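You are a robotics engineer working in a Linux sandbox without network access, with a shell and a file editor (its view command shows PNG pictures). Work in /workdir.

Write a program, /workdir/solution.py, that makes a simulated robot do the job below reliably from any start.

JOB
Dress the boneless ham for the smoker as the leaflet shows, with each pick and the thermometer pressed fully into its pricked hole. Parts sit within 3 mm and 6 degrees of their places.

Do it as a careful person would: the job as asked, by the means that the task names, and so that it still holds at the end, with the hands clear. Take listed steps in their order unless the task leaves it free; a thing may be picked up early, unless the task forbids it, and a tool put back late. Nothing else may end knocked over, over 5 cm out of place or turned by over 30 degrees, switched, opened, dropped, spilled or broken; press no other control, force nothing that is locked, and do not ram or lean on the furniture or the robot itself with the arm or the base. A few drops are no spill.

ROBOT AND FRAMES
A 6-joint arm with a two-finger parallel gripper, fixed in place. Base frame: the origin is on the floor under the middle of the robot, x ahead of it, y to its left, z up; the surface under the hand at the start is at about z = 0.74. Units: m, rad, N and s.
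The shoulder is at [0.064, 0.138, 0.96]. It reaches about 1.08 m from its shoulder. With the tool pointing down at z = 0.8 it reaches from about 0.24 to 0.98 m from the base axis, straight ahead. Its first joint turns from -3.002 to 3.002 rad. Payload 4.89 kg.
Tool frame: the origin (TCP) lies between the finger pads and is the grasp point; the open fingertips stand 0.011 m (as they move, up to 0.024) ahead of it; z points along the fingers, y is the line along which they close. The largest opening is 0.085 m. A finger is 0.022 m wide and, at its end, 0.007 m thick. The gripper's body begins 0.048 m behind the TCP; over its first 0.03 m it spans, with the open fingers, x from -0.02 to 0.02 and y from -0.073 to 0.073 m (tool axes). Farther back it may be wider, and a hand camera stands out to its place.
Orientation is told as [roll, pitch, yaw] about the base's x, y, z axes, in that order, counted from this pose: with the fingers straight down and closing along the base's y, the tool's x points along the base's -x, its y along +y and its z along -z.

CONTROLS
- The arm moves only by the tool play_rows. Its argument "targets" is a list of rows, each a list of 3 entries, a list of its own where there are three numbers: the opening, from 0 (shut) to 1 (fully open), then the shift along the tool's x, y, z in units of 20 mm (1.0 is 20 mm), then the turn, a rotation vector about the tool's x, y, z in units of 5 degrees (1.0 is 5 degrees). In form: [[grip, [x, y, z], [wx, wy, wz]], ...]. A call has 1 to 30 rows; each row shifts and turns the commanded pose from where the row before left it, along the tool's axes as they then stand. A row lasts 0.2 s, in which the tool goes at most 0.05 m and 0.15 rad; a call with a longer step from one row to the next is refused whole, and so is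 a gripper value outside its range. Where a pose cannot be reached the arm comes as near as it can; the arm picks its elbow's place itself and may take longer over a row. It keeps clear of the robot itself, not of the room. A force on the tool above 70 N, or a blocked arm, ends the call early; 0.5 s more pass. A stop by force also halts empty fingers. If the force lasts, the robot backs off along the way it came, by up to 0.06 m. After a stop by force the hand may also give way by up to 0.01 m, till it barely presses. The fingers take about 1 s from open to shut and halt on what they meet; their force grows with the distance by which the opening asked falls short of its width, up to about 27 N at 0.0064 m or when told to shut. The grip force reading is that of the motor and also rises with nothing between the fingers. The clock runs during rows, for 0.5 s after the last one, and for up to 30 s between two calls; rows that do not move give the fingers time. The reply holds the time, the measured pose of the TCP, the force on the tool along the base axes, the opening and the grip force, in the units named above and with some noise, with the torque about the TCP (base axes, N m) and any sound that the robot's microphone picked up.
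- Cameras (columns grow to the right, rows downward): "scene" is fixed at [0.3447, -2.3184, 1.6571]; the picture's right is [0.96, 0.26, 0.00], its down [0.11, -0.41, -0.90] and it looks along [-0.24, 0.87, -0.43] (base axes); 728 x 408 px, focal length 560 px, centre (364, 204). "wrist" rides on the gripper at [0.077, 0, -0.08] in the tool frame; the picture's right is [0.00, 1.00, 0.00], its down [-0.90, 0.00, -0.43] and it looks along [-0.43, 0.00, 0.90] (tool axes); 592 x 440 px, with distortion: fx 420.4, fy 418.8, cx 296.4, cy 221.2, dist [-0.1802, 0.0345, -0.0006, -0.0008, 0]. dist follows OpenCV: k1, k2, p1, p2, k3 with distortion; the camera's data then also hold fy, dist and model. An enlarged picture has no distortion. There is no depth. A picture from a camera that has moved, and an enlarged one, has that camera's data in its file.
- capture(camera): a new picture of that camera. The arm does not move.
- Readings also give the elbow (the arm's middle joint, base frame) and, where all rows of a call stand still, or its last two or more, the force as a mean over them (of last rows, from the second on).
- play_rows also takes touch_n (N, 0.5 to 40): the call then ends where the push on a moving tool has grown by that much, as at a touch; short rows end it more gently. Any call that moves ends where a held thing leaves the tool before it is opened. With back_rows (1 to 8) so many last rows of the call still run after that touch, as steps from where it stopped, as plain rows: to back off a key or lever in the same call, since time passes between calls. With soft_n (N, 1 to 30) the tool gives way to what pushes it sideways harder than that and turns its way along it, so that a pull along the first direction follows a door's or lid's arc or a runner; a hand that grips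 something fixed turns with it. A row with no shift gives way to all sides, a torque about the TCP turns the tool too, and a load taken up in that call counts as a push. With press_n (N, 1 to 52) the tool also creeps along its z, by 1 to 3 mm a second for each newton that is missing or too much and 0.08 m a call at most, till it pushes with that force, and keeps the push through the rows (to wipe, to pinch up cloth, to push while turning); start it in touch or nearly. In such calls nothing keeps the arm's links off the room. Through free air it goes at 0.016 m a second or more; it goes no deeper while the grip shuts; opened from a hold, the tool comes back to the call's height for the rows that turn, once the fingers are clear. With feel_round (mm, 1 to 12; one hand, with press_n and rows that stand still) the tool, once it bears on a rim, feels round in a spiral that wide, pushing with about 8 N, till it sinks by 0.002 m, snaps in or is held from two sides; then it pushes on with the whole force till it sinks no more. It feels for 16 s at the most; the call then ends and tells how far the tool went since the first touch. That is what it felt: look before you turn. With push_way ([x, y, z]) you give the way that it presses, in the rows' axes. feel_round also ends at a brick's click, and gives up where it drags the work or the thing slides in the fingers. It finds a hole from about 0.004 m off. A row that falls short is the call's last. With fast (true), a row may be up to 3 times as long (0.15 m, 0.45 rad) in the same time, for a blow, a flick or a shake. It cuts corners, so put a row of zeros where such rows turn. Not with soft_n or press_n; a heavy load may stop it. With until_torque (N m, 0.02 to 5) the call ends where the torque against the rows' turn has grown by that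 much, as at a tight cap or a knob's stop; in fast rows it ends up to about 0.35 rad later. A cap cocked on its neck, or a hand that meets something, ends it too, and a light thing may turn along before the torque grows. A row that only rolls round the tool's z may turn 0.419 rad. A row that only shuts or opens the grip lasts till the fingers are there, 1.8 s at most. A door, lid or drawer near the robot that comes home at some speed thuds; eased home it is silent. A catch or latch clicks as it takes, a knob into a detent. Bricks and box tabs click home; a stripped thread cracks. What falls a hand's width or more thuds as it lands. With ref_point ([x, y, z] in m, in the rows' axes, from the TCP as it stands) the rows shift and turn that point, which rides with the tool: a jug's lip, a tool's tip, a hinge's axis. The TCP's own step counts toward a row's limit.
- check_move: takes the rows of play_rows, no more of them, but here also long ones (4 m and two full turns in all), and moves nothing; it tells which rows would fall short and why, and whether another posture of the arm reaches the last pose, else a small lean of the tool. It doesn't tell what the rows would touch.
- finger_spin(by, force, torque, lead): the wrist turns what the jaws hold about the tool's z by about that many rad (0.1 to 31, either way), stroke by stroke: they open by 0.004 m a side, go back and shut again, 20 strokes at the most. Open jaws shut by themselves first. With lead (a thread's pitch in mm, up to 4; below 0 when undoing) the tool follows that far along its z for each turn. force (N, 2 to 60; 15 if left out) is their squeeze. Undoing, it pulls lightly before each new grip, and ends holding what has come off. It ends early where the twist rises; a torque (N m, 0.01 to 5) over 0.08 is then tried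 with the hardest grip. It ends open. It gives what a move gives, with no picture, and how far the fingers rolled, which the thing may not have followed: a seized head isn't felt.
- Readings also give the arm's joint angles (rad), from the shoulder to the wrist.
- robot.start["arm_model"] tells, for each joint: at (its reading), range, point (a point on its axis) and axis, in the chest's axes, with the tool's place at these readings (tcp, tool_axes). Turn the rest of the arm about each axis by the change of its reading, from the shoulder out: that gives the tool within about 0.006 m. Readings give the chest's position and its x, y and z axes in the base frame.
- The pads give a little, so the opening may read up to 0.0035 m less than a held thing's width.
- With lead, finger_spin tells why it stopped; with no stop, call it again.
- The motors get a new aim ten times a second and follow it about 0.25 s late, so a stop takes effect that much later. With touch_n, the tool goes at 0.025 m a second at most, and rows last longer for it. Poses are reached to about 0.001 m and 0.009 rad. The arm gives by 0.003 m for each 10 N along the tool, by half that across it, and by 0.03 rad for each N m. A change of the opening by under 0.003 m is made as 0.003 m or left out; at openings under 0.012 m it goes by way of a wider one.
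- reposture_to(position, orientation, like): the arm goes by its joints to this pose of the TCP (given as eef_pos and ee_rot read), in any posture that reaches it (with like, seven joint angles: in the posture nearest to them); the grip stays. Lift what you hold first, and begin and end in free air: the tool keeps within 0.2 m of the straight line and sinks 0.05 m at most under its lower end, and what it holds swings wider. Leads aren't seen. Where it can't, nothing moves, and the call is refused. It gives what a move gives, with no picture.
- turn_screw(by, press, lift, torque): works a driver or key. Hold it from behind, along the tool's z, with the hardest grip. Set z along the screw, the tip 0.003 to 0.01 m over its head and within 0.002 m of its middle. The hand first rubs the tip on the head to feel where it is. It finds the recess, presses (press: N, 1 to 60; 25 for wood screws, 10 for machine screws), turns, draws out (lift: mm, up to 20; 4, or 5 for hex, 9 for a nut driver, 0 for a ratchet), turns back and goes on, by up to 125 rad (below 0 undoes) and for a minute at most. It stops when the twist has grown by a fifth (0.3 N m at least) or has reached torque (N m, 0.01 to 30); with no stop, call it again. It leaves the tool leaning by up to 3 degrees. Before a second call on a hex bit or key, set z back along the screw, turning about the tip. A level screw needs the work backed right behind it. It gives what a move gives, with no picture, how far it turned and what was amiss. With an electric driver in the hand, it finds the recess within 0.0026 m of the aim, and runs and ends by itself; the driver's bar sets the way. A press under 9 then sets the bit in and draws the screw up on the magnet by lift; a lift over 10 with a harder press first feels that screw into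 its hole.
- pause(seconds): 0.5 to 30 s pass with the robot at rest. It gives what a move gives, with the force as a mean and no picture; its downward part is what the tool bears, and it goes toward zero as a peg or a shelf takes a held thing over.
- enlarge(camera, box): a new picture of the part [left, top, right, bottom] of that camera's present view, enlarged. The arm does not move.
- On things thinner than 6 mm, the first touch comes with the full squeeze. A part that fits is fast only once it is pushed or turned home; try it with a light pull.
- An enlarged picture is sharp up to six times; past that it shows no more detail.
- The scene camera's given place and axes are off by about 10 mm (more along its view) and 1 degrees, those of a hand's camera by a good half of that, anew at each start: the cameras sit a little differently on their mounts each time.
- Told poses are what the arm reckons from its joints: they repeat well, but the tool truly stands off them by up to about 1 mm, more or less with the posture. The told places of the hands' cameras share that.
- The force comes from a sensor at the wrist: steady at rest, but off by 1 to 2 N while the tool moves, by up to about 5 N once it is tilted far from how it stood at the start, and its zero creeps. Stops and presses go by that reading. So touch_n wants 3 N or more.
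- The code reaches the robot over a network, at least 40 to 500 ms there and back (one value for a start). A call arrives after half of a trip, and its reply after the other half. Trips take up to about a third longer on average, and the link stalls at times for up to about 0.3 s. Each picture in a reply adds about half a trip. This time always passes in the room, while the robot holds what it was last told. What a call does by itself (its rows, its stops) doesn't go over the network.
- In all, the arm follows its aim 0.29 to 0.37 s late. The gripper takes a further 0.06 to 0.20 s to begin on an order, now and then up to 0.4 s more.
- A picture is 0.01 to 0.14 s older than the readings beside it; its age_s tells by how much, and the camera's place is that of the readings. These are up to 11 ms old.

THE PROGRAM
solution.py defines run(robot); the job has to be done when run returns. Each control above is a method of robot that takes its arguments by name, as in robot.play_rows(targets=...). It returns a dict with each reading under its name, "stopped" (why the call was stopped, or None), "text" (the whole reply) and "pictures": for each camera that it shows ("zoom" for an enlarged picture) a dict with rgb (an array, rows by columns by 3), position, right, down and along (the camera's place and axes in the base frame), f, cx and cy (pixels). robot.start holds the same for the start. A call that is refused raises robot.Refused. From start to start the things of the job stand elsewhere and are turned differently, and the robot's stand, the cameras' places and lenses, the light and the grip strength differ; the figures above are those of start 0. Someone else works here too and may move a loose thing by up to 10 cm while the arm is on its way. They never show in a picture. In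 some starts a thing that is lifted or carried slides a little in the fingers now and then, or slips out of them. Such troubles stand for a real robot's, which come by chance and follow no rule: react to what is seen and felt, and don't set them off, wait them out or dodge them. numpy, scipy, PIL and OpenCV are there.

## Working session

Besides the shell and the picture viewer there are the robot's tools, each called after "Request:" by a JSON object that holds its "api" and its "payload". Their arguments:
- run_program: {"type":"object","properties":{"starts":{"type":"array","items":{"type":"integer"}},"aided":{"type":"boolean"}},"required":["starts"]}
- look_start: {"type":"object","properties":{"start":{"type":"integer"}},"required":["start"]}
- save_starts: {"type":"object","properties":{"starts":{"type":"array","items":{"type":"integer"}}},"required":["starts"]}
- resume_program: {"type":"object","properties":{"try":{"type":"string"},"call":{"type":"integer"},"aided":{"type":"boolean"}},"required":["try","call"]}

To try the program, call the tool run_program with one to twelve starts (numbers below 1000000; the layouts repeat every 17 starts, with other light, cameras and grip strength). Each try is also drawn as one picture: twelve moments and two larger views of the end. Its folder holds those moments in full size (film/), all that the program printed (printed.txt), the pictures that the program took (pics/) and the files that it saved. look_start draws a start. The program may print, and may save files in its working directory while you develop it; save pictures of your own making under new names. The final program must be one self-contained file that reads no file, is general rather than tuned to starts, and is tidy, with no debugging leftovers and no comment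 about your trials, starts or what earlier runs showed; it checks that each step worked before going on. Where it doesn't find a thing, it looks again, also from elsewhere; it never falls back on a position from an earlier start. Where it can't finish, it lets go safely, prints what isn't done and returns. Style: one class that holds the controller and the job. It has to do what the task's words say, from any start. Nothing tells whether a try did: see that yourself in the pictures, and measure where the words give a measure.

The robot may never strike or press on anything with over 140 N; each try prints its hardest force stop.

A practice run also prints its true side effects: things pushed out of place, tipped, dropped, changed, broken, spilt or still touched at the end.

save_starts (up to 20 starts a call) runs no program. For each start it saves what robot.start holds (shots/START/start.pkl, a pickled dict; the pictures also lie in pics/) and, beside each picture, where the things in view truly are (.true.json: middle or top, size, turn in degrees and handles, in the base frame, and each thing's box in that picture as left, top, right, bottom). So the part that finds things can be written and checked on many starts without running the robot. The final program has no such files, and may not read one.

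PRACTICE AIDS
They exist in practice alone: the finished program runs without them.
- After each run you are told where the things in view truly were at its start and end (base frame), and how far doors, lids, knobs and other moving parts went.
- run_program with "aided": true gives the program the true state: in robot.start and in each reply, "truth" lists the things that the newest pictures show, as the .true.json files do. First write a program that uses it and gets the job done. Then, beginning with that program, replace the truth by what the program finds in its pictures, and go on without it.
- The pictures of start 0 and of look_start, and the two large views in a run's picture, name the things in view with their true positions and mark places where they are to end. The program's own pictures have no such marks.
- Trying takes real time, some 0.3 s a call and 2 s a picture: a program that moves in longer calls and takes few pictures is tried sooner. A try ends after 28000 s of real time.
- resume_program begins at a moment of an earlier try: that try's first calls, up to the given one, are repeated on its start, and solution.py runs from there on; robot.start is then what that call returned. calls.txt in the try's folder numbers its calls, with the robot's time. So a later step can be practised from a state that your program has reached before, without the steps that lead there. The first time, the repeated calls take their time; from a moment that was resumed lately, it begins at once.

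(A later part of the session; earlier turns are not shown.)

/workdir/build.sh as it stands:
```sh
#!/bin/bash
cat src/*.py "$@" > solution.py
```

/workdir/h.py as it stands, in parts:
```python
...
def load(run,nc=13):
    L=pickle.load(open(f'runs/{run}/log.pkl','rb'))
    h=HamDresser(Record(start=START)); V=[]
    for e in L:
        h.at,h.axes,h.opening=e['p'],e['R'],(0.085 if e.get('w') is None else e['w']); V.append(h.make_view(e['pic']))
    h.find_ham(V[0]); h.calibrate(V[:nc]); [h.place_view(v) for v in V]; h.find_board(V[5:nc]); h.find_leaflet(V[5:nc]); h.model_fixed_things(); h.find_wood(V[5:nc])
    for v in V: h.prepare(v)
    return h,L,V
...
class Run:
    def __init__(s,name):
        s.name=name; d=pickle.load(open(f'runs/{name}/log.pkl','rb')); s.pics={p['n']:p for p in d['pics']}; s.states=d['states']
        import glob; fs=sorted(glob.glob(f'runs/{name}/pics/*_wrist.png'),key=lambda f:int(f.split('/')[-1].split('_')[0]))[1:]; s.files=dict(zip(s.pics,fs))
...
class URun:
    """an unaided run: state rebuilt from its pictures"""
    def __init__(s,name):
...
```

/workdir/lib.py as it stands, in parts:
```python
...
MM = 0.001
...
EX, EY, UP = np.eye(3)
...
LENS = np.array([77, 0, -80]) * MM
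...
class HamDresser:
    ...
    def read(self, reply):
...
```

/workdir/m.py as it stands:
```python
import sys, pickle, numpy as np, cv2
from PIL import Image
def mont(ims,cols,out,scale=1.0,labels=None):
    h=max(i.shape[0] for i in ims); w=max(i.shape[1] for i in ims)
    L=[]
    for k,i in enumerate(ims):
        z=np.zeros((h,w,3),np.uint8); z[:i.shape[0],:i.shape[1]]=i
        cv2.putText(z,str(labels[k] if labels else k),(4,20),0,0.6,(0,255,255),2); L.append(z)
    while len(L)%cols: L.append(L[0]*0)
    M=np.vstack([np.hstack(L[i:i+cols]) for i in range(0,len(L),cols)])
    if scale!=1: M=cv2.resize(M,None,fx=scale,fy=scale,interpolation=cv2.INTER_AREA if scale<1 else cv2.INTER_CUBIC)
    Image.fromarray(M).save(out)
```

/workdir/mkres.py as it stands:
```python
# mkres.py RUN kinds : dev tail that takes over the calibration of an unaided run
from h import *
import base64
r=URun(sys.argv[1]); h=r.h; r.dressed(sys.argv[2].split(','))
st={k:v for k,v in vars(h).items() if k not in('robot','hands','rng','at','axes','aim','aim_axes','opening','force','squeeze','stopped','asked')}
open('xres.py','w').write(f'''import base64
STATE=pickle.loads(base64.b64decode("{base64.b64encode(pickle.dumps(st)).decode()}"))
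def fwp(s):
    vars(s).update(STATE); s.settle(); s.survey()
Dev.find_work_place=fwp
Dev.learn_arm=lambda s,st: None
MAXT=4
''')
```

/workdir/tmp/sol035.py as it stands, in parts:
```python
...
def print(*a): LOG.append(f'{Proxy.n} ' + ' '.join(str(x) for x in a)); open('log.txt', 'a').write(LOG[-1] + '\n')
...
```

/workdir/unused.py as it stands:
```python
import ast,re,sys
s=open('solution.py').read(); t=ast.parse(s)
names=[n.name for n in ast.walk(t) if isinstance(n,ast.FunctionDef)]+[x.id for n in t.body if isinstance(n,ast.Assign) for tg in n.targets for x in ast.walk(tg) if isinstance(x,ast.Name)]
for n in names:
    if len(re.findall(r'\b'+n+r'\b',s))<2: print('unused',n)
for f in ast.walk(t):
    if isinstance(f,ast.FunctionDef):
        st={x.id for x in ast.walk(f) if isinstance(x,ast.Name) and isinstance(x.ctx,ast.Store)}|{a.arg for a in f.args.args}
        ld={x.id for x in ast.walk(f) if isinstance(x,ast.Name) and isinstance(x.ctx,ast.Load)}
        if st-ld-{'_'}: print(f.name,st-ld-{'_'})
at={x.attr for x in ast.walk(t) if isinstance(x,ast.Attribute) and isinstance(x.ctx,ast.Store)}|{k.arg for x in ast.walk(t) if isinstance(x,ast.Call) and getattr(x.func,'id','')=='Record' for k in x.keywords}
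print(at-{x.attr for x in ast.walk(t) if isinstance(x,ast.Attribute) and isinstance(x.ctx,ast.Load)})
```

```bash
cd /workdir && cat h.py; cat src/20_see.py | sed -n 1,260p
```

```text
import sys,pickle,time,os
os.system('cd /workdir; cat src/*.py > tmp/lib%d.py; mv tmp/lib%d.py lib.py'%(os.getpid(),os.getpid()))
from lib import *
from m import mont
np.set_printoptions(precision=1,suppress=True,linewidth=200)
START=pickle.load(open('shots/1/start.pkl','rb'))
def load(run,nc=13):
    L=pickle.load(open(f'runs/{run}/log.pkl','rb'))
    h=HamDresser(Record(start=START)); V=[]
    for e in L:
        h.at,h.axes,h.opening=e['p'],e['R'],(0.085 if e.get('w') is None else e['w']); V.append(h.make_view(e['pic']))
    h.find_ham(V[0]); h.calibrate(V[:nc]); [h.place_view(v) for v in V]; h.find_board(V[5:nc]); h.find_leaflet(V[5:nc]); h.model_fixed_things(); h.find_wood(V[5:nc])
    for v in V: h.prepare(v)
    return h,L,V
OFF={'ring':0,'cherry':.01,'kumquat':.01,'thermometer':.047}
def terr(p,T):
    c=p.at+p.axis*OFF[p.kind]; T=[t for t in T if p.kind in t['name']]
    if not T: return np.ones(3),0,None
    t=min(T,key=lambda t:np.linalg.norm(t['centre']-c))
    return (c-t['centre'])*1000, angle_between(p.axis,-UP)/DEG-t['tilt'], t
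def draw(h,view,parts,centre=None,half=70,scale=3):
    im=cv2.resize(view.keep.astype(np.uint8),None,fx=scale,fy=scale,interpolation=cv2.INTER_CUBIC)
    for p,col in zip(parts,[(0,255,255),(255,0,255)]*19):
        P,_=part_outline(p,view.at)
        for u in (h.project(view,P)[0]+0.5)*scale: cv2.circle(im,(int(u[0]),int(u[1])),1 if scale>2 else 0,col,-1)
    if centre is None: return im
    u=h.project(view,centre)[0]*scale; x,y=int(u[0]),int(u[1]); r=int(half*scale)
    return im[max(y-r,0):max(y+r,1),max(x-r,0):max(x+r,1)]
from PIL import Image
class Run:
    def __init__(s,name):
        s.name=name; d=pickle.load(open(f'runs/{name}/log.pkl','rb')); s.pics={p['n']:p for p in d['pics']}; s.states=d['states']
        import glob; fs=sorted(glob.glob(f'runs/{name}/pics/*_wrist.png'),key=lambda f:int(f.split('/')[-1].split('_')[0]))[1:]; s.files=dict(zip(s.pics,fs))
    def ctl(s,n):
        h=HamDresser(Record(start=START)); k=max(k for k in s.states if k<=n); import copy
        vars(h).update(copy.deepcopy(s.states[k])); s.h=h; return h
    def rgb(s,n): return np.array(Image.open(s.files[n]).convert('RGB'))
    def view(s,n,h=None):
        h=h or s.h; e=s.pics[n]; keep=h.at,h.axes,h.opening
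        h.at,h.axes,h.opening=e['p'],e['R'],e['w']; v=h.prepare(h.make_view(dict(e["pic"],rgb=s.rgb(n)))); v.keep=s.rgb(n); h.at,h.axes,h.opening=keep
        v.truth=e['truth']; v.n=n; return v
    def between(s,a,b): return [n for n in s.pics if a<n<=b]

class URun:
    """an unaided run: state rebuilt from its pictures"""
    def __init__(s,name):
        import glob,json
        s.name=name; s.files={int(f.split('/')[-1].split('_')[0]):f for f in glob.glob(f'runs/{name}/pics/*_wrist.png')}; s.ns=sorted(s.files)[1:]
        st=pickle.load(open(f"shots/{name.split('start')[1]}/start.pkl",'rb')); s.h=h=HamDresser(Record(start=st))
        d=np.array(st['pictures']['wrist']['position'])-h.at-h.axes@LENS; s.shift=d*[1,1,0]
        V=[]
        for n in s.ns:
            V.append(s.raw(n))
            if h.find_ham(V[-1]): break
        k=len(V); V=V[-1:]+[s.raw(n) for n in s.ns[k:k+12]]; h.table=.74; assert h.calibrate(V); [h.place_view(v) for v in V]
        h.find_board(V[5:]); h.find_leaflet(V[5:]); h.model_fixed_things(); h.find_wood(V[5:])
    def rgb(s,n): return np.array(Image.open(s.files[n]).convert('RGB'))
    def raw(s,n,w=.085):
        import json
        h=s.h; p=json.load(open(s.files[n][:-3]+'json')); h.axes=Rotation.from_matrix(np.array([p[k] for k in ("right","down","along")]).T).as_matrix()@LENS_AXES.T
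        h.at=np.array(p['position'])-s.shift-h.axes@LENS; h.opening=w; v=h.make_view(dict(p,rgb=s.rgb(n))); v.keep=s.rgb(n); v.n=n; return v
    def view(s,n,w=.085): return s.h.prepare(s.raw(n,w))
    def between(s,a,b): return [n for n in s.ns if a<n<=b]
    def dressed(s,kinds):
        h=s.h
        for k,hs in STEPS:
            if k in kinds:
                for i in hs: h.home[k,i]=Record(kind=k,at=h.holes[i]+SEAT[k]*UP,axis=-UP)

    # ---------------------------------------------------------------- pictures

    def make_view(self, picture):
        view = Record(rgb=picture["rgb"].astype(np.float32), told_at=np.array(picture["position"]),
                      told_axes=Rotation.from_matrix(
                          np.array([picture[k] for k in ("right", "down", "along")]).T).as_matrix(),
                      focal=np.array([picture["f"], picture.get("fy", picture["f"])]),
                      centre=np.array([picture["cx"], picture["cy"]]) - 0.5,
                      dist=np.array(picture.get("dist", np.zeros(5))),
                      read_at=self.at, read_axes=self.axes, opening=self.opening, depth=None)
        self.place_view(view)
        return view

    def place_view(self, view):
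        """Works out where the camera and the tool truly were for a picture."""
        told_at = view.told_at - self.told_shift
        view.at = told_at + view.told_axes @ self.mount[:3]
        view.axes = view.told_axes @ turn(self.mount[3:])
        view.tool_axes = view.told_axes @ self.lens_axes.T
        view.tool_at = told_at - view.tool_axes @ self.lens_at

    @staticmethod
    def project(view, points):
        local = (points - view.at) @ view.axes
        depth = np.maximum(local[..., 2], 1e-3)
        x, y = np.clip(local[..., 0] / depth, -1.5, 1.5), np.clip(local[..., 1] / depth, -1.5, 1.5)
        k1, k2, p1, p2, _ = view.dist
        r2 = x * x + y * y
        gain = 1 + r2 * (k1 + k2 * r2)
        bent = np.stack([x * gain + 2 * p1 * x * y + p2 * (r2 + 2 * x * x),
                         y * gain + 2 * p2 * x * y + p1 * (r2 + 2 * y * y)], -1)
        return bent * view.focal + view.centre, depth

    @staticmethod
    def rays(view, pixels):
        """Rays through pixels, scaled to a depth of one."""
        lens = np.array([[view.focal[0], 0, view.centre[0]], [0, view.focal[1], view.centre[1]], [0, 0, 1]])
        flat = cv2.undistortPointsIter(np.array(pixels, float).reshape(-1, 1, 2), lens, view.dist,
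                                       None, None, (3, 15, 1e-6)).reshape(-1, 2)
        return np.c_[flat, np.ones(len(flat))] @ view.axes.T

    def on_level(self, view, pixels, height):
        rays = self.rays(view, pixels)
        return view.at + rays * ((height - view.at[2]) / np.minimum(rays[:, 2], -0.05))[:, None]

    @staticmethod
    def pick_up_pixels(image, pixels, outside=0.0):
        flat = pixels.reshape(-1, 2).astype(np.float32)
        padded = np.vstack([flat, np.zeros((-len(flat) % 512 or 512, 2), np.float32)]).reshape(-1, 512, 2)
        values = cv2.remap(image, padded, None, cv2.INTER_LINEAR, borderValue=(outside,) * 4)
        return values.reshape(-1, *image.shape[2:])[:len(flat)].reshape(pixels.shape[:-1] + image.shape[2:])

    def sample(self, view, image, points):
        return self.pick_up_pixels(image, self.project(view, points)[0])

    def visible(self, view, points):
        """Which points are in the picture and hidden by neither the hand nor the fixed things."""
        pixels, depth = self.project(view, points)
        return depth < self.pick_up_pixels(view.depth, pixels) + 4 * MM

    def find_wood(self, views):
        """Takes the tint of the board, against which all colours are judged."""
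        bare = box_corners([np.r_[-0.37:-0.15:0.01, 0.29:0.37:0.01], np.r_[-0.14:0.14:0.01], (0.012,)])
        spots = self.placed(self.board, bare)
        colours = np.vstack([self.sample(view, view.rgb, spots) for view in views])
        logs = np.log(colours[colours[:, 0] > 0.7 * np.median(colours[colours[:, 0] > 0, 0])] + 5)
        self.wood = np.median(logs[:, 1:] - logs[:, :1], 0)

    def prepare(self, view):
        """Adds the expected depth and the colour maps, taken against the colour of the wood."""
        rows, columns = view.rgb.shape[:2]
        grid = np.stack(np.meshgrid(np.arange(columns // 3) * 3 + 1, np.arange(rows // 3) * 3 + 1), -1)
        rays = self.rays(view, grid).astype(np.float32)
        local, eye = rays @ view.tool_axes.astype(np.float32), (view.at - view.tool_at) @ view.tool_axes
        hand = np.min([ray_entry(p, eye, local) for p in self.hand_model(view.opening).planes[:9]], 0)
        hits = np.array([ray_entry(solid.planes, view.at, rays) for solid in self.solids.values()])

        def spread(values, reach):
            small = cv2.erode(values.reshape(grid.shape[:2]).astype(np.float32), np.ones((reach, reach)))
            return cv2.resize(small, (columns, rows), interpolation=cv2.INTER_NEAREST)

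        view.depth = np.minimum(spread(np.minimum(hits.min(0), 3), 1), spread(np.minimum(hand, 3), 3))
        behind = np.array(list(self.solids))[hits.argmin(0)]
        view.off_leaflet = spread(behind != "leaflet", 5) > 0
        smooth = cv2.GaussianBlur(view.rgb, (0, 0), 0.8)
        logs = np.log(smooth + 5)
        tint = logs[..., 1:] - logs[..., :1]
        green, blue = np.moveaxis(tint - self.wood, -1, 0)
        lit = np.clip(smooth[..., 0] / 40 - 0.2, 0, 1) * spread(np.isinf(hand), 7)
        chroma = np.maximum(2 * green, 3 * green) - blue
        yellow = ramp(chroma, 0.15, 0.35) * ramp(green, -0.6, -0.45) * lit
        deep_orange = ramp(chroma, -0.05, 0.15) * ramp(np.abs(green + 0.55), 0.25, 0.15) * lit
        view.stripes = np.dstack([green / 0.22, logs[..., 1] / 0.6, blue / 0.6])
        view.maps = {"ring": yellow, "kumquat": np.maximum(yellow * (1 - 0.6 * ramp(green, 0.03, 0.11)), deep_orange),
                     "cherry": ramp(green, -0.55, -0.95) * lit,
                     "thermometer": ramp(blue, 0.15, 0.55) * ramp(green, -0.02, 0.08) * lit}
        share = np.exp(self.wood).astype(np.float32)
        view.edges = np.dstack([smooth.mean(2), 3.5 * (smooth[..., 1] - share[0] * smooth[..., 0]),
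                                1.5 * (smooth[..., 2] - share[1] * smooth[..., 0])])
        dx, dy = (cv2.Sobel(view.edges, cv2.CV_32F, k, 1 - k) / 8 for k in (1, 0))
        xx, yy, xy = (dx * dx).sum(2), (dy * dy).sum(2), (dx * dy).sum(2)
        slope = np.sqrt(xx + yy) + 1e-3
        grain = np.dstack([xx - yy, 2 * xy]) / (slope * (slope + 0.08 * (view.edges[..., 0] + 25)))[..., None]
        view.grain = [cv2.GaussianBlur(grain, (0, 0), 2.2), grain]
        del view.rgb
        return view

    # ---------------------------------------------------------------- finding the fixed things

    def find_marks(self, view):
        """Pixels of dark holes with a white rim."""
        red, blue = (cv2.GaussianBlur(view.rgb[..., k], (0, 0), 0.6) for k in (0, 2))
        pit = cv2.GaussianBlur(red, (0, 0), 4) - cv2.GaussianBlur(red, (0, 0), 1.5)
        spots = np.argwhere((pit == cv2.dilate(pit, np.ones((9, 9)))) & (pit > 8))[:, ::-1]
        angle = np.linspace(0, 2 * np.pi, 12, endpoint=False)
        circle = np.c_[np.cos(angle), np.sin(angle)]
        sizes = np.array([2.4, 3, 3.8, 4.8, 6, 7.5, 9.5])
        rims = spots[:, None, None] + sizes[:, None, None] * circle
        rim = np.sort(self.pick_up_pixels(blue, rims), -1)[..., 1]
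        beyond = np.median(self.pick_up_pixels(blue, 2 * rims - spots[:, None, None], 255), -1)
        contrast = rim - np.maximum(beyond, blue[spots[:, 1], spots[:, 0]][:, None])
        marks = []
        for spot, by_size in zip(spots.astype(float), contrast):
            if by_size.max() < 16:
                continue
            size = sizes[by_size.argmax()]
            patch = box_corners([np.linspace(-size, size, 15)] * 2)
            patch = patch[np.linalg.norm(patch, axis=1) <= size]
            for _ in range(4):
                values = self.pick_up_pixels(red, spot + patch)
                weight = np.maximum(0.35 * values.min() + 0.65 * np.percentile(values, 80) - values, 0) + 1e-6
                spot = spot + weight @ patch / weight.sum()
            marks.append(spot)
        return np.reshape(marks, (-1, 2))

    def find_ham(self, view):
        """Matches the pattern of holes in a picture; sets the ham's rough place if it is there."""
        marks = self.find_marks(view)[:40]
        if len(marks) < 7:
            return False
        spots = self.on_level(view, marks, TABLE_HEIGHT + HAM_TOP)
        flat, pattern = spots[:, 0] + 1j * spots[:, 1], HAM_HOLES[:, 0] + 1j * HAM_HOLES[:, 1]
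        best = (2.6, None, None)
        for middle, other in itertools.permutations(flat, 2):
            spin = (other - middle) / pattern[1]
            if 0.88 < abs(spin) < 1.12:
                misses = np.abs(middle + spin * pattern[:, None] - flat).min(1)
                cost = np.minimum(misses / (15 * MM), 1).sum()
                best = min(best, (cost, middle, spin), key=lambda entry: entry[0])
        _, middle, spin = best
        if middle is None:
            return False
        yaw = np.angle(spin if (spin * 1j / middle).real > 0 else -spin)
        self.ham = Record(at=np.array([middle.real, middle.imag, TABLE_HEIGHT + HAM_TOP]), yaw=yaw)
        self.holes = self.ham.at + HAM_HOLES @ turn(UP * yaw).T
        return True

    def match_holes(self, view):
        """Pairs the marks in a picture with the ham's holes: (hole numbers, pixels)."""
        marks = self.find_marks(view)
        if len(marks) < 3:
            return np.zeros(0, int), marks[:0]
        apart = self.on_level(view, marks, self.ham.at[2])[None] - self.holes[:, None]
        shifts = [s for s in apart.reshape(-1, 3) if np.linalg.norm(s) < 40 * MM] or [np.zeros(3)]
        misses = min((np.linalg.norm(apart - s, axis=-1) for s in shifts),
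                     key=lambda m: np.minimum(m.min(1), 12 * MM).sum())
        numbers = np.flatnonzero(misses.min(1) < 12 * MM)
        return numbers, marks[misses.argmin(1)[numbers]]

    def calibrate(self, views):
        """Finds the camera's true mount and the ham's holes from several pictures of them."""
        self.lens_axes = Rotation.from_matrix([v.read_axes.T @ v.told_axes for v in views]).mean().as_matrix()
        offsets = np.linalg.lstsq(np.vstack([np.c_[EX, EY, v.read_axes] for v in views]),
                                  np.concatenate([v.told_at - v.read_at for v in views]), rcond=None)[0]
        self.told_shift, self.lens_at = np.r_[offsets[:2], 0], offsets[2:]
        matches = [self.match_holes(view) for view in views]
        if sum(len(numbers) >= 5 for numbers, _ in matches) < 4:
            return False

        def misses(x):
            self.mount = x[:6]
            self.ham = Record(at=x[6:9], yaw=x[9])
            self.holes = self.ham.at + (HAM_HOLES + x[10:].reshape(-1, 3)) @ turn(UP * x[9]).T
            result = [x[:6] * 15, x[10:] * 500]
            for view, (numbers, pixels) in zip(views, matches):
                self.place_view(view)
                result.append((self.project(view, self.holes[numbers])[0] - pixels).ravel())
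            return np.concatenate(result)

        start = np.r_[self.mount, self.ham.at, self.ham.yaw, np.zeros(HAM_HOLES.size)]
        fit = least_squares(misses, start, loss="soft_l1", f_scale=0.4, x_scale=MM)
        self.table = fit.x[8] - HAM_TOP
        return np.median(np.abs(misses(fit.x)[6 + HAM_HOLES.size:])) < 0.4

    def placed(self, pose, points):
        """Points given in the axes of a thing on the table, for one or many poses (x, y, yaw)."""
        x, y, yaw = np.moveaxis(np.asarray(pose)[..., None, :], -1, 0)
        cos, sin = np.cos(yaw), np.sin(yaw)
        return np.stack([x + cos * points[:, 0] - sin * points[:, 1], y + sin * points[:, 0] + cos * points[:, 1],
                         self.table + points[:, 2] + 0 * x], -1)

    def find_board(self, views):
        """Finds the board by the dark holes in its racks."""
        pits = []
        for view in views:
            red = np.log(view.rgb[..., 0] + 10)
            pit = cv2.morphologyEx(cv2.GaussianBlur(red, (0, 0), 0.7), cv2.MORPH_BLACKHAT, np.ones((9, 9)))
            pits.append([cv2.GaussianBlur(np.minimum(pit, 0.8), (0, 0), blur) for blur in (2.5, 1)])

        def score(poses, sharp):
            points = self.placed(poses, RACK_HOLES)
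            return np.sqrt(sum(self.sample(v, pit[sharp], points) for v, pit in zip(views, pits))).mean(-1)

        rough = max((climb(lambda poses: score(poses, 0), [*self.ham.at[:2], self.ham.yaw + flip],
                           [12 * MM, 12 * MM, 1.5 * DEG], self.rng, 3000) for flip in (0, np.pi)),
                    key=lambda result: result[1])[0]
        self.board, quality = climb(lambda poses: score(poses, 1), rough, [MM, MM, 0.2 * DEG], self.rng)
        return quality

    def find_leaflet(self, views):
        """Finds the standing leaflet by the white margins at its foot and sides."""
        whites = []
        for view in views:
            logs = np.log(cv2.GaussianBlur(view.rgb, (0, 0), 1.2) + 5)
            white = np.clip((logs[..., 2] - logs[..., 0] + 0.65) / 0.3, 0, 1) * np.clip(logs[..., 2] - 3.6, 0, 1)
            whites.append(white.astype(np.float32))

        def border(inset):
            foot = [[x, inset] for x in np.linspace(-0.19, 0.19, 14)]
            sides = [[side * (LEAFLET[0] / 2 - inset), y] for side in (1, -1) for y in np.linspace(0.02, 0.12, 6)]
            x, up = np.array(foot + sides).T
            return np.c_[x, up * np.cos(LEAFLET[2]), up * np.sin(LEAFLET[2])]

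        def score(poses, inset):
            inner, outer = self.placed(poses, border(inset)), self.placed(poses, border(-inset))
            return sum(np.maximum(self.sample(v, white, inner) - self.pick_up_pixels(
                white, self.project(v, outer)[0], 1.0), 0) for v, white in zip(views, whites)).mean(-1)

        start = [*(self.ham.at + 0.19 * heading(self.ham.yaw + np.pi / 2))[:2], self.ham.yaw]
        rough, _ = climb(lambda poses: score(poses, 8 * MM), start, [0.05, 0.05, 7 * DEG], self.rng, 5000)
        self.leaflet, _ = climb(lambda poses: score(poses, 2 * MM), rough, [4 * MM, 4 * MM, DEG], self.rng)

    def model_fixed_things(self):
        angle = np.linspace(0, 2 * np.pi, 20, endpoint=False)
        oval = np.c_[np.cos(angle), np.sin(angle)]
        oval = np.sign(oval) * np.abs(oval) ** 0.77
        ham = np.vstack([np.c_[oval * size, np.full(len(oval), z)] for size, z in
                         [((122, 98), 10), ((133, 108), 57), ((127, 103), 88), ((114, 92), 102)]]) * MM
        width, length, lean = LEAFLET
        leaflet = np.array([[side * width / 2, y, z] for side in (1, -1) for y, z in
                            [(0, 0), (length * np.cos(lean), length * np.sin(lean)), (length * np.cos(lean), 0)]])
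        corners = {"table": self.placed(self.board, box_corners([(-2, 2), (-2, 2), (-0.3, 0)])),
                   "ham": self.placed([*self.ham.at[:2], self.ham.yaw], ham),
                   "leaflet": self.placed(self.leaflet, leaflet),
                   "stand": self.arm.pivot + box_corners([(-0.1, 0.1), (-0.1, 0.1), (-0.9, -0.05)])}
        names = "board", "inner rack", "outer rack", "block", "end wall", "back wall", "shelf"
        for name, spans in zip(names, [*BOARD_BOXES, *WALLS]):
            corners[name] = self.placed(self.board, box_corners(spans))
        self.solids = {name: convex_solid(points) for name, points in corners.items()}
```

```bash
cd /workdir && export OMP_NUM_THREADS=1 && cat > t47.py <<'E'
from h import *
d=pickle.load(open('runs/044_start48/log.pkl','rb')); P=d['pics']
o=np.linalg.lstsq(np.vstack([np.c_[EX,EY,p['R']] for p in P]),np.concatenate([np.array(p['pic']['position'])-p['p'] for p in P]),rcond=None)[0]
print('true told shift',o[:2]*1000,'lens_at',o[2:]*1000)
s=list(d['states'].values())[0]; print('used', s['told_shift']*1000, s['lens_at']*1000)
E
python t47.py
```

```text
true told shift [-0.7 -1. ] lens_at [ 79.4   0.  -78.7]
used [-3.3 -0.9  0. ] [ 77.   0. -80.]
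```

```bash
cd /workdir && export OMP_NUM_THREADS=1 && python - <<'E'
s=open('h.py').read()
s=s.replace("    def __init__(s,name):\n        import glob,json\n","    def __init__(s,name,lens=LENS):\n        import glob,json\n        s.lens=lens\n")
s=s.replace("-h.at-h.axes@LENS; s.shift","-h.at-h.axes@lens; s.shift").replace("-s.shift-h.axes@LENS;","-s.shift-h.axes@s.lens;")
open('h.py','w').write(s)
s=open('mkres.py').read()
s=s.replace("URun(sys.argv[1])","URun(sys.argv[1],*[np.array(eval(a))*MM for a in sys.argv[3:4]])")
open('mkres.py','w').write(s)
E
python mkres.py 042_start48 ring,cherry,kumquat 79.4,0,-78.7 && ./build.sh dev.py xres.py && python - <<'E'
import re,base64,pickle,numpy as np
s=open('/workdir/xres.py').read(); st=pickle.loads(base64.b64decode(re.search(r'b64decode\("(.*?)"',s).group(1))); print(st['told_shift'],st['lens_at'])
E
```

```text
[-0.0009 -0.0009  0.    ] [ 7.94000000e-02  4.41808218e-16 -7.87000000e-02]
```

Request:
{"api": "resume_program", "payload": {"try": "042_start48", "call": 412, "aided": true}}

```text
start 48: the program ran to its end; ended at 1152 s after 65 calls; force stops 0; side effects: none; picture: runs/045_start48/film.png
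truly, at the start (base frame, m): pineapple ring middle [0.249, 0.645, 0.758], turned -45.0 degrees; pineapple ring middle [0.217, 0.75, 0.758], turned -146.0 degrees; pineapple ring middle [0.051, 0.552, 0.758], turned 147.0 degrees; pineapple ring middle [0.1, 0.677, 0.758], turned 20.0 degrees; cherry pick middle [0.386, 0.182, 0.751], turned 127.0 degrees; cherry pick middle [0.332, 0.224, 0.752], turned -25.0 degrees; cherry pick middle [0.569, 0.434, 0.765], turned 73.0 degrees; kumquat pick middle [0.541, 0.154, 0.764], turned 115.0 degrees; kumquat pick middle [0.413, 0.142, 0.75], turned 102.0 degrees; kumquat pick middle [0.713, 0.363, 0.752], turned 33.0 degrees; meat thermometer middle [0.644, 0.158, 0.758], turned -61.0 degrees; boneless ham middle [0.359, 0.465, 0.797], turned -45.0 degrees
truly, at the end (base frame, m): pineapple ring middle [0.299, 0.466, 0.848], turned -30.0 degrees; pineapple ring middle [0.359, 0.406, 0.848], turned -175.0 degrees; pineapple ring middle [0.418, 0.466, 0.848], turned 106.0 degrees; pineapple ring middle [0.359, 0.524, 0.848], turned 28.0 degrees; cherry pick middle [0.3, 0.465, 0.842], turned 110.0 degrees; cherry pick middle [0.359, 0.406, 0.842], turned -178.0 degrees; cherry pick middle [0.417, 0.465, 0.842], turned 152.0 degrees; cherry pick middle [0.359, 0.523, 0.842], turned -144.0 degrees; kumquat pick middle [0.417, 0.406, 0.846], turned -178.0 degrees; kumquat pick middle [0.3, 0.523, 0.846], turned 146.0 degrees; kumquat pick middle [0.305, 0.411, 0.846], turned -91.0 degrees; kumquat pick middle [0.412, 0.518, 0.846], turned 65.0 degrees; meat thermometer middle [0.359, 0.465, 0.845], turned -162.0 degrees; boneless ham middle [0.359, 0.465, 0.797], turned -45.0 degrees; carving board middle [0.351, 0.458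, 0.773], turned -45.0 degrees; ham garnish leaflet middle [0.51, 0.73, 0.873], turned -40.0 degrees
truly, parts that move: brown carton back bottom flap turns from 90 (shut) to 0 (open) degrees: 0 at the start, 0 to 0 on the way, 0 at the end; brown carton front bottom flap turns from 90 (shut) to 0 (open) degrees: 0 at the start, 0 to 0 on the way, 0 at the end; brown carton left bottom flap turns from 90 (shut) to 0 (open) degrees: 0 at the start, 0 to 0 on the way, 0 at the end; brown carton back wall turns from 90 (shut) to 0 (open) degrees: 178 at the start, 178 to 178 on the way, 178 at the end; brown carton left wall turns from 90 (shut) to 0 (open) degrees: 2 at the start, 2 to 2 on the way, 2 at the end
```

```bash
cd /workdir && cat runs/045_start48/log.txt | cut -c1-220; ./build.sh; awk 'length>120' solution.py; python unused.py; wc -l solution.py
```

```text
17 survey ['th1.1']
17 == advance thermometer [0] t=1004
23 examine thermometer m0.48 M1.32 err [ 1.  -0.4 -1.3] dtilt 0 tilt 161 moved [-1.6  2.6 -2.1]
23 take thermometer cost 6.0 L w 10 open 24 lean 121 ay -0.00 tilt 40 
26   feel 6.0 True [-0.3  0.2  0.4] F [1.2 1.6 0.1]
27   grips  5.3>9.7:23.5
28   last look 0.46 held w 9.7 asked 5.3 f 22.8
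28 lay down
30   feel 4.0 True [ 0.9 -0.9 -0. ] F [0.2 0.6 0.9]
32 == advance thermometer [0] t=1081
39 examine thermometer m0.47 M1.71 err [ 0.7 -0.4 -0.5] dtilt -1 tilt 78 moved [ 0.7 -5.9 -1.6]
39 take thermometer cost 0.8 D w 42 open 56 lean 27 ay -0.00 tilt 50 
42   feel 6.0 True [-0.2 -0.3 -0.3] F [ 2.   0.8 -0.1]
43   grips  37.3>41.2:20.9
44   last look 0.45 held w 41.2 asked 37.3 f 20.7
46 measure m 0.42 lean 28 dat [0.  0.1 0.8] dtip [ 1.  -0.6  0.2] err [ 1.   0.7 -0.5] dtilt -0 tilt 1
48   feel 3.5 True [ 0.3  0.2 -0.1] F [0.1 0.8 0.6]
49   feel 5.0 True [0.7 0.7 0.2] F [0.4 1.2 1.9]
50 measure m 0.39 lean 29 dat [ 0. -0.  0.] dtip [ 0.8  0.4 -0.4] err [ 1.2  0.4 -0.6] dtilt -1 tilt 1
53 released m0.34 off [ 1.2  0.7 24.3] letgo [ 0.7  0.7 25.2] err [ 1.4  0.6 -1.6] dtilt -1 tilt 1
53 press proud 24.3
57   !! heard: snap
57   feel 17.0 False [-0.6 -0.  13.6] F [0.3 0.8 1.9]
63 inspect 13 -> 13 r0.55[ 0.4  0.7 -0.1] r0.55[-0.2  0.5 -0.3] r0.58[ 0.6 -0.4 -0.5] r0.59[-1.   1.6  0.2] c0.58[ 0.2  0.5 -1.2] c0.56[ 0.1  0.3 -1. ] c0.63[-0.1  0.2 -0.3] c0.64[-0.   0.  -1.3] k0.51[ 0.1  0.4 -1.1] k0
63 The ham is dressed.
65 end t=1152 real 300 cpu 51 mem 304
unused run
unused __init__
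{None}
1881 solution.py
```

```bash
cd /workdir && cp solution.py tmp/final046.py && rm -rf tmp/src046 && cp -r src tmp/src046 && tail -5 solution.py && grep -c "pickle\|truth" solution.py
```

```text
        self.withdraw()


def run(robot):
    HamDresser(robot).dress()
0
```

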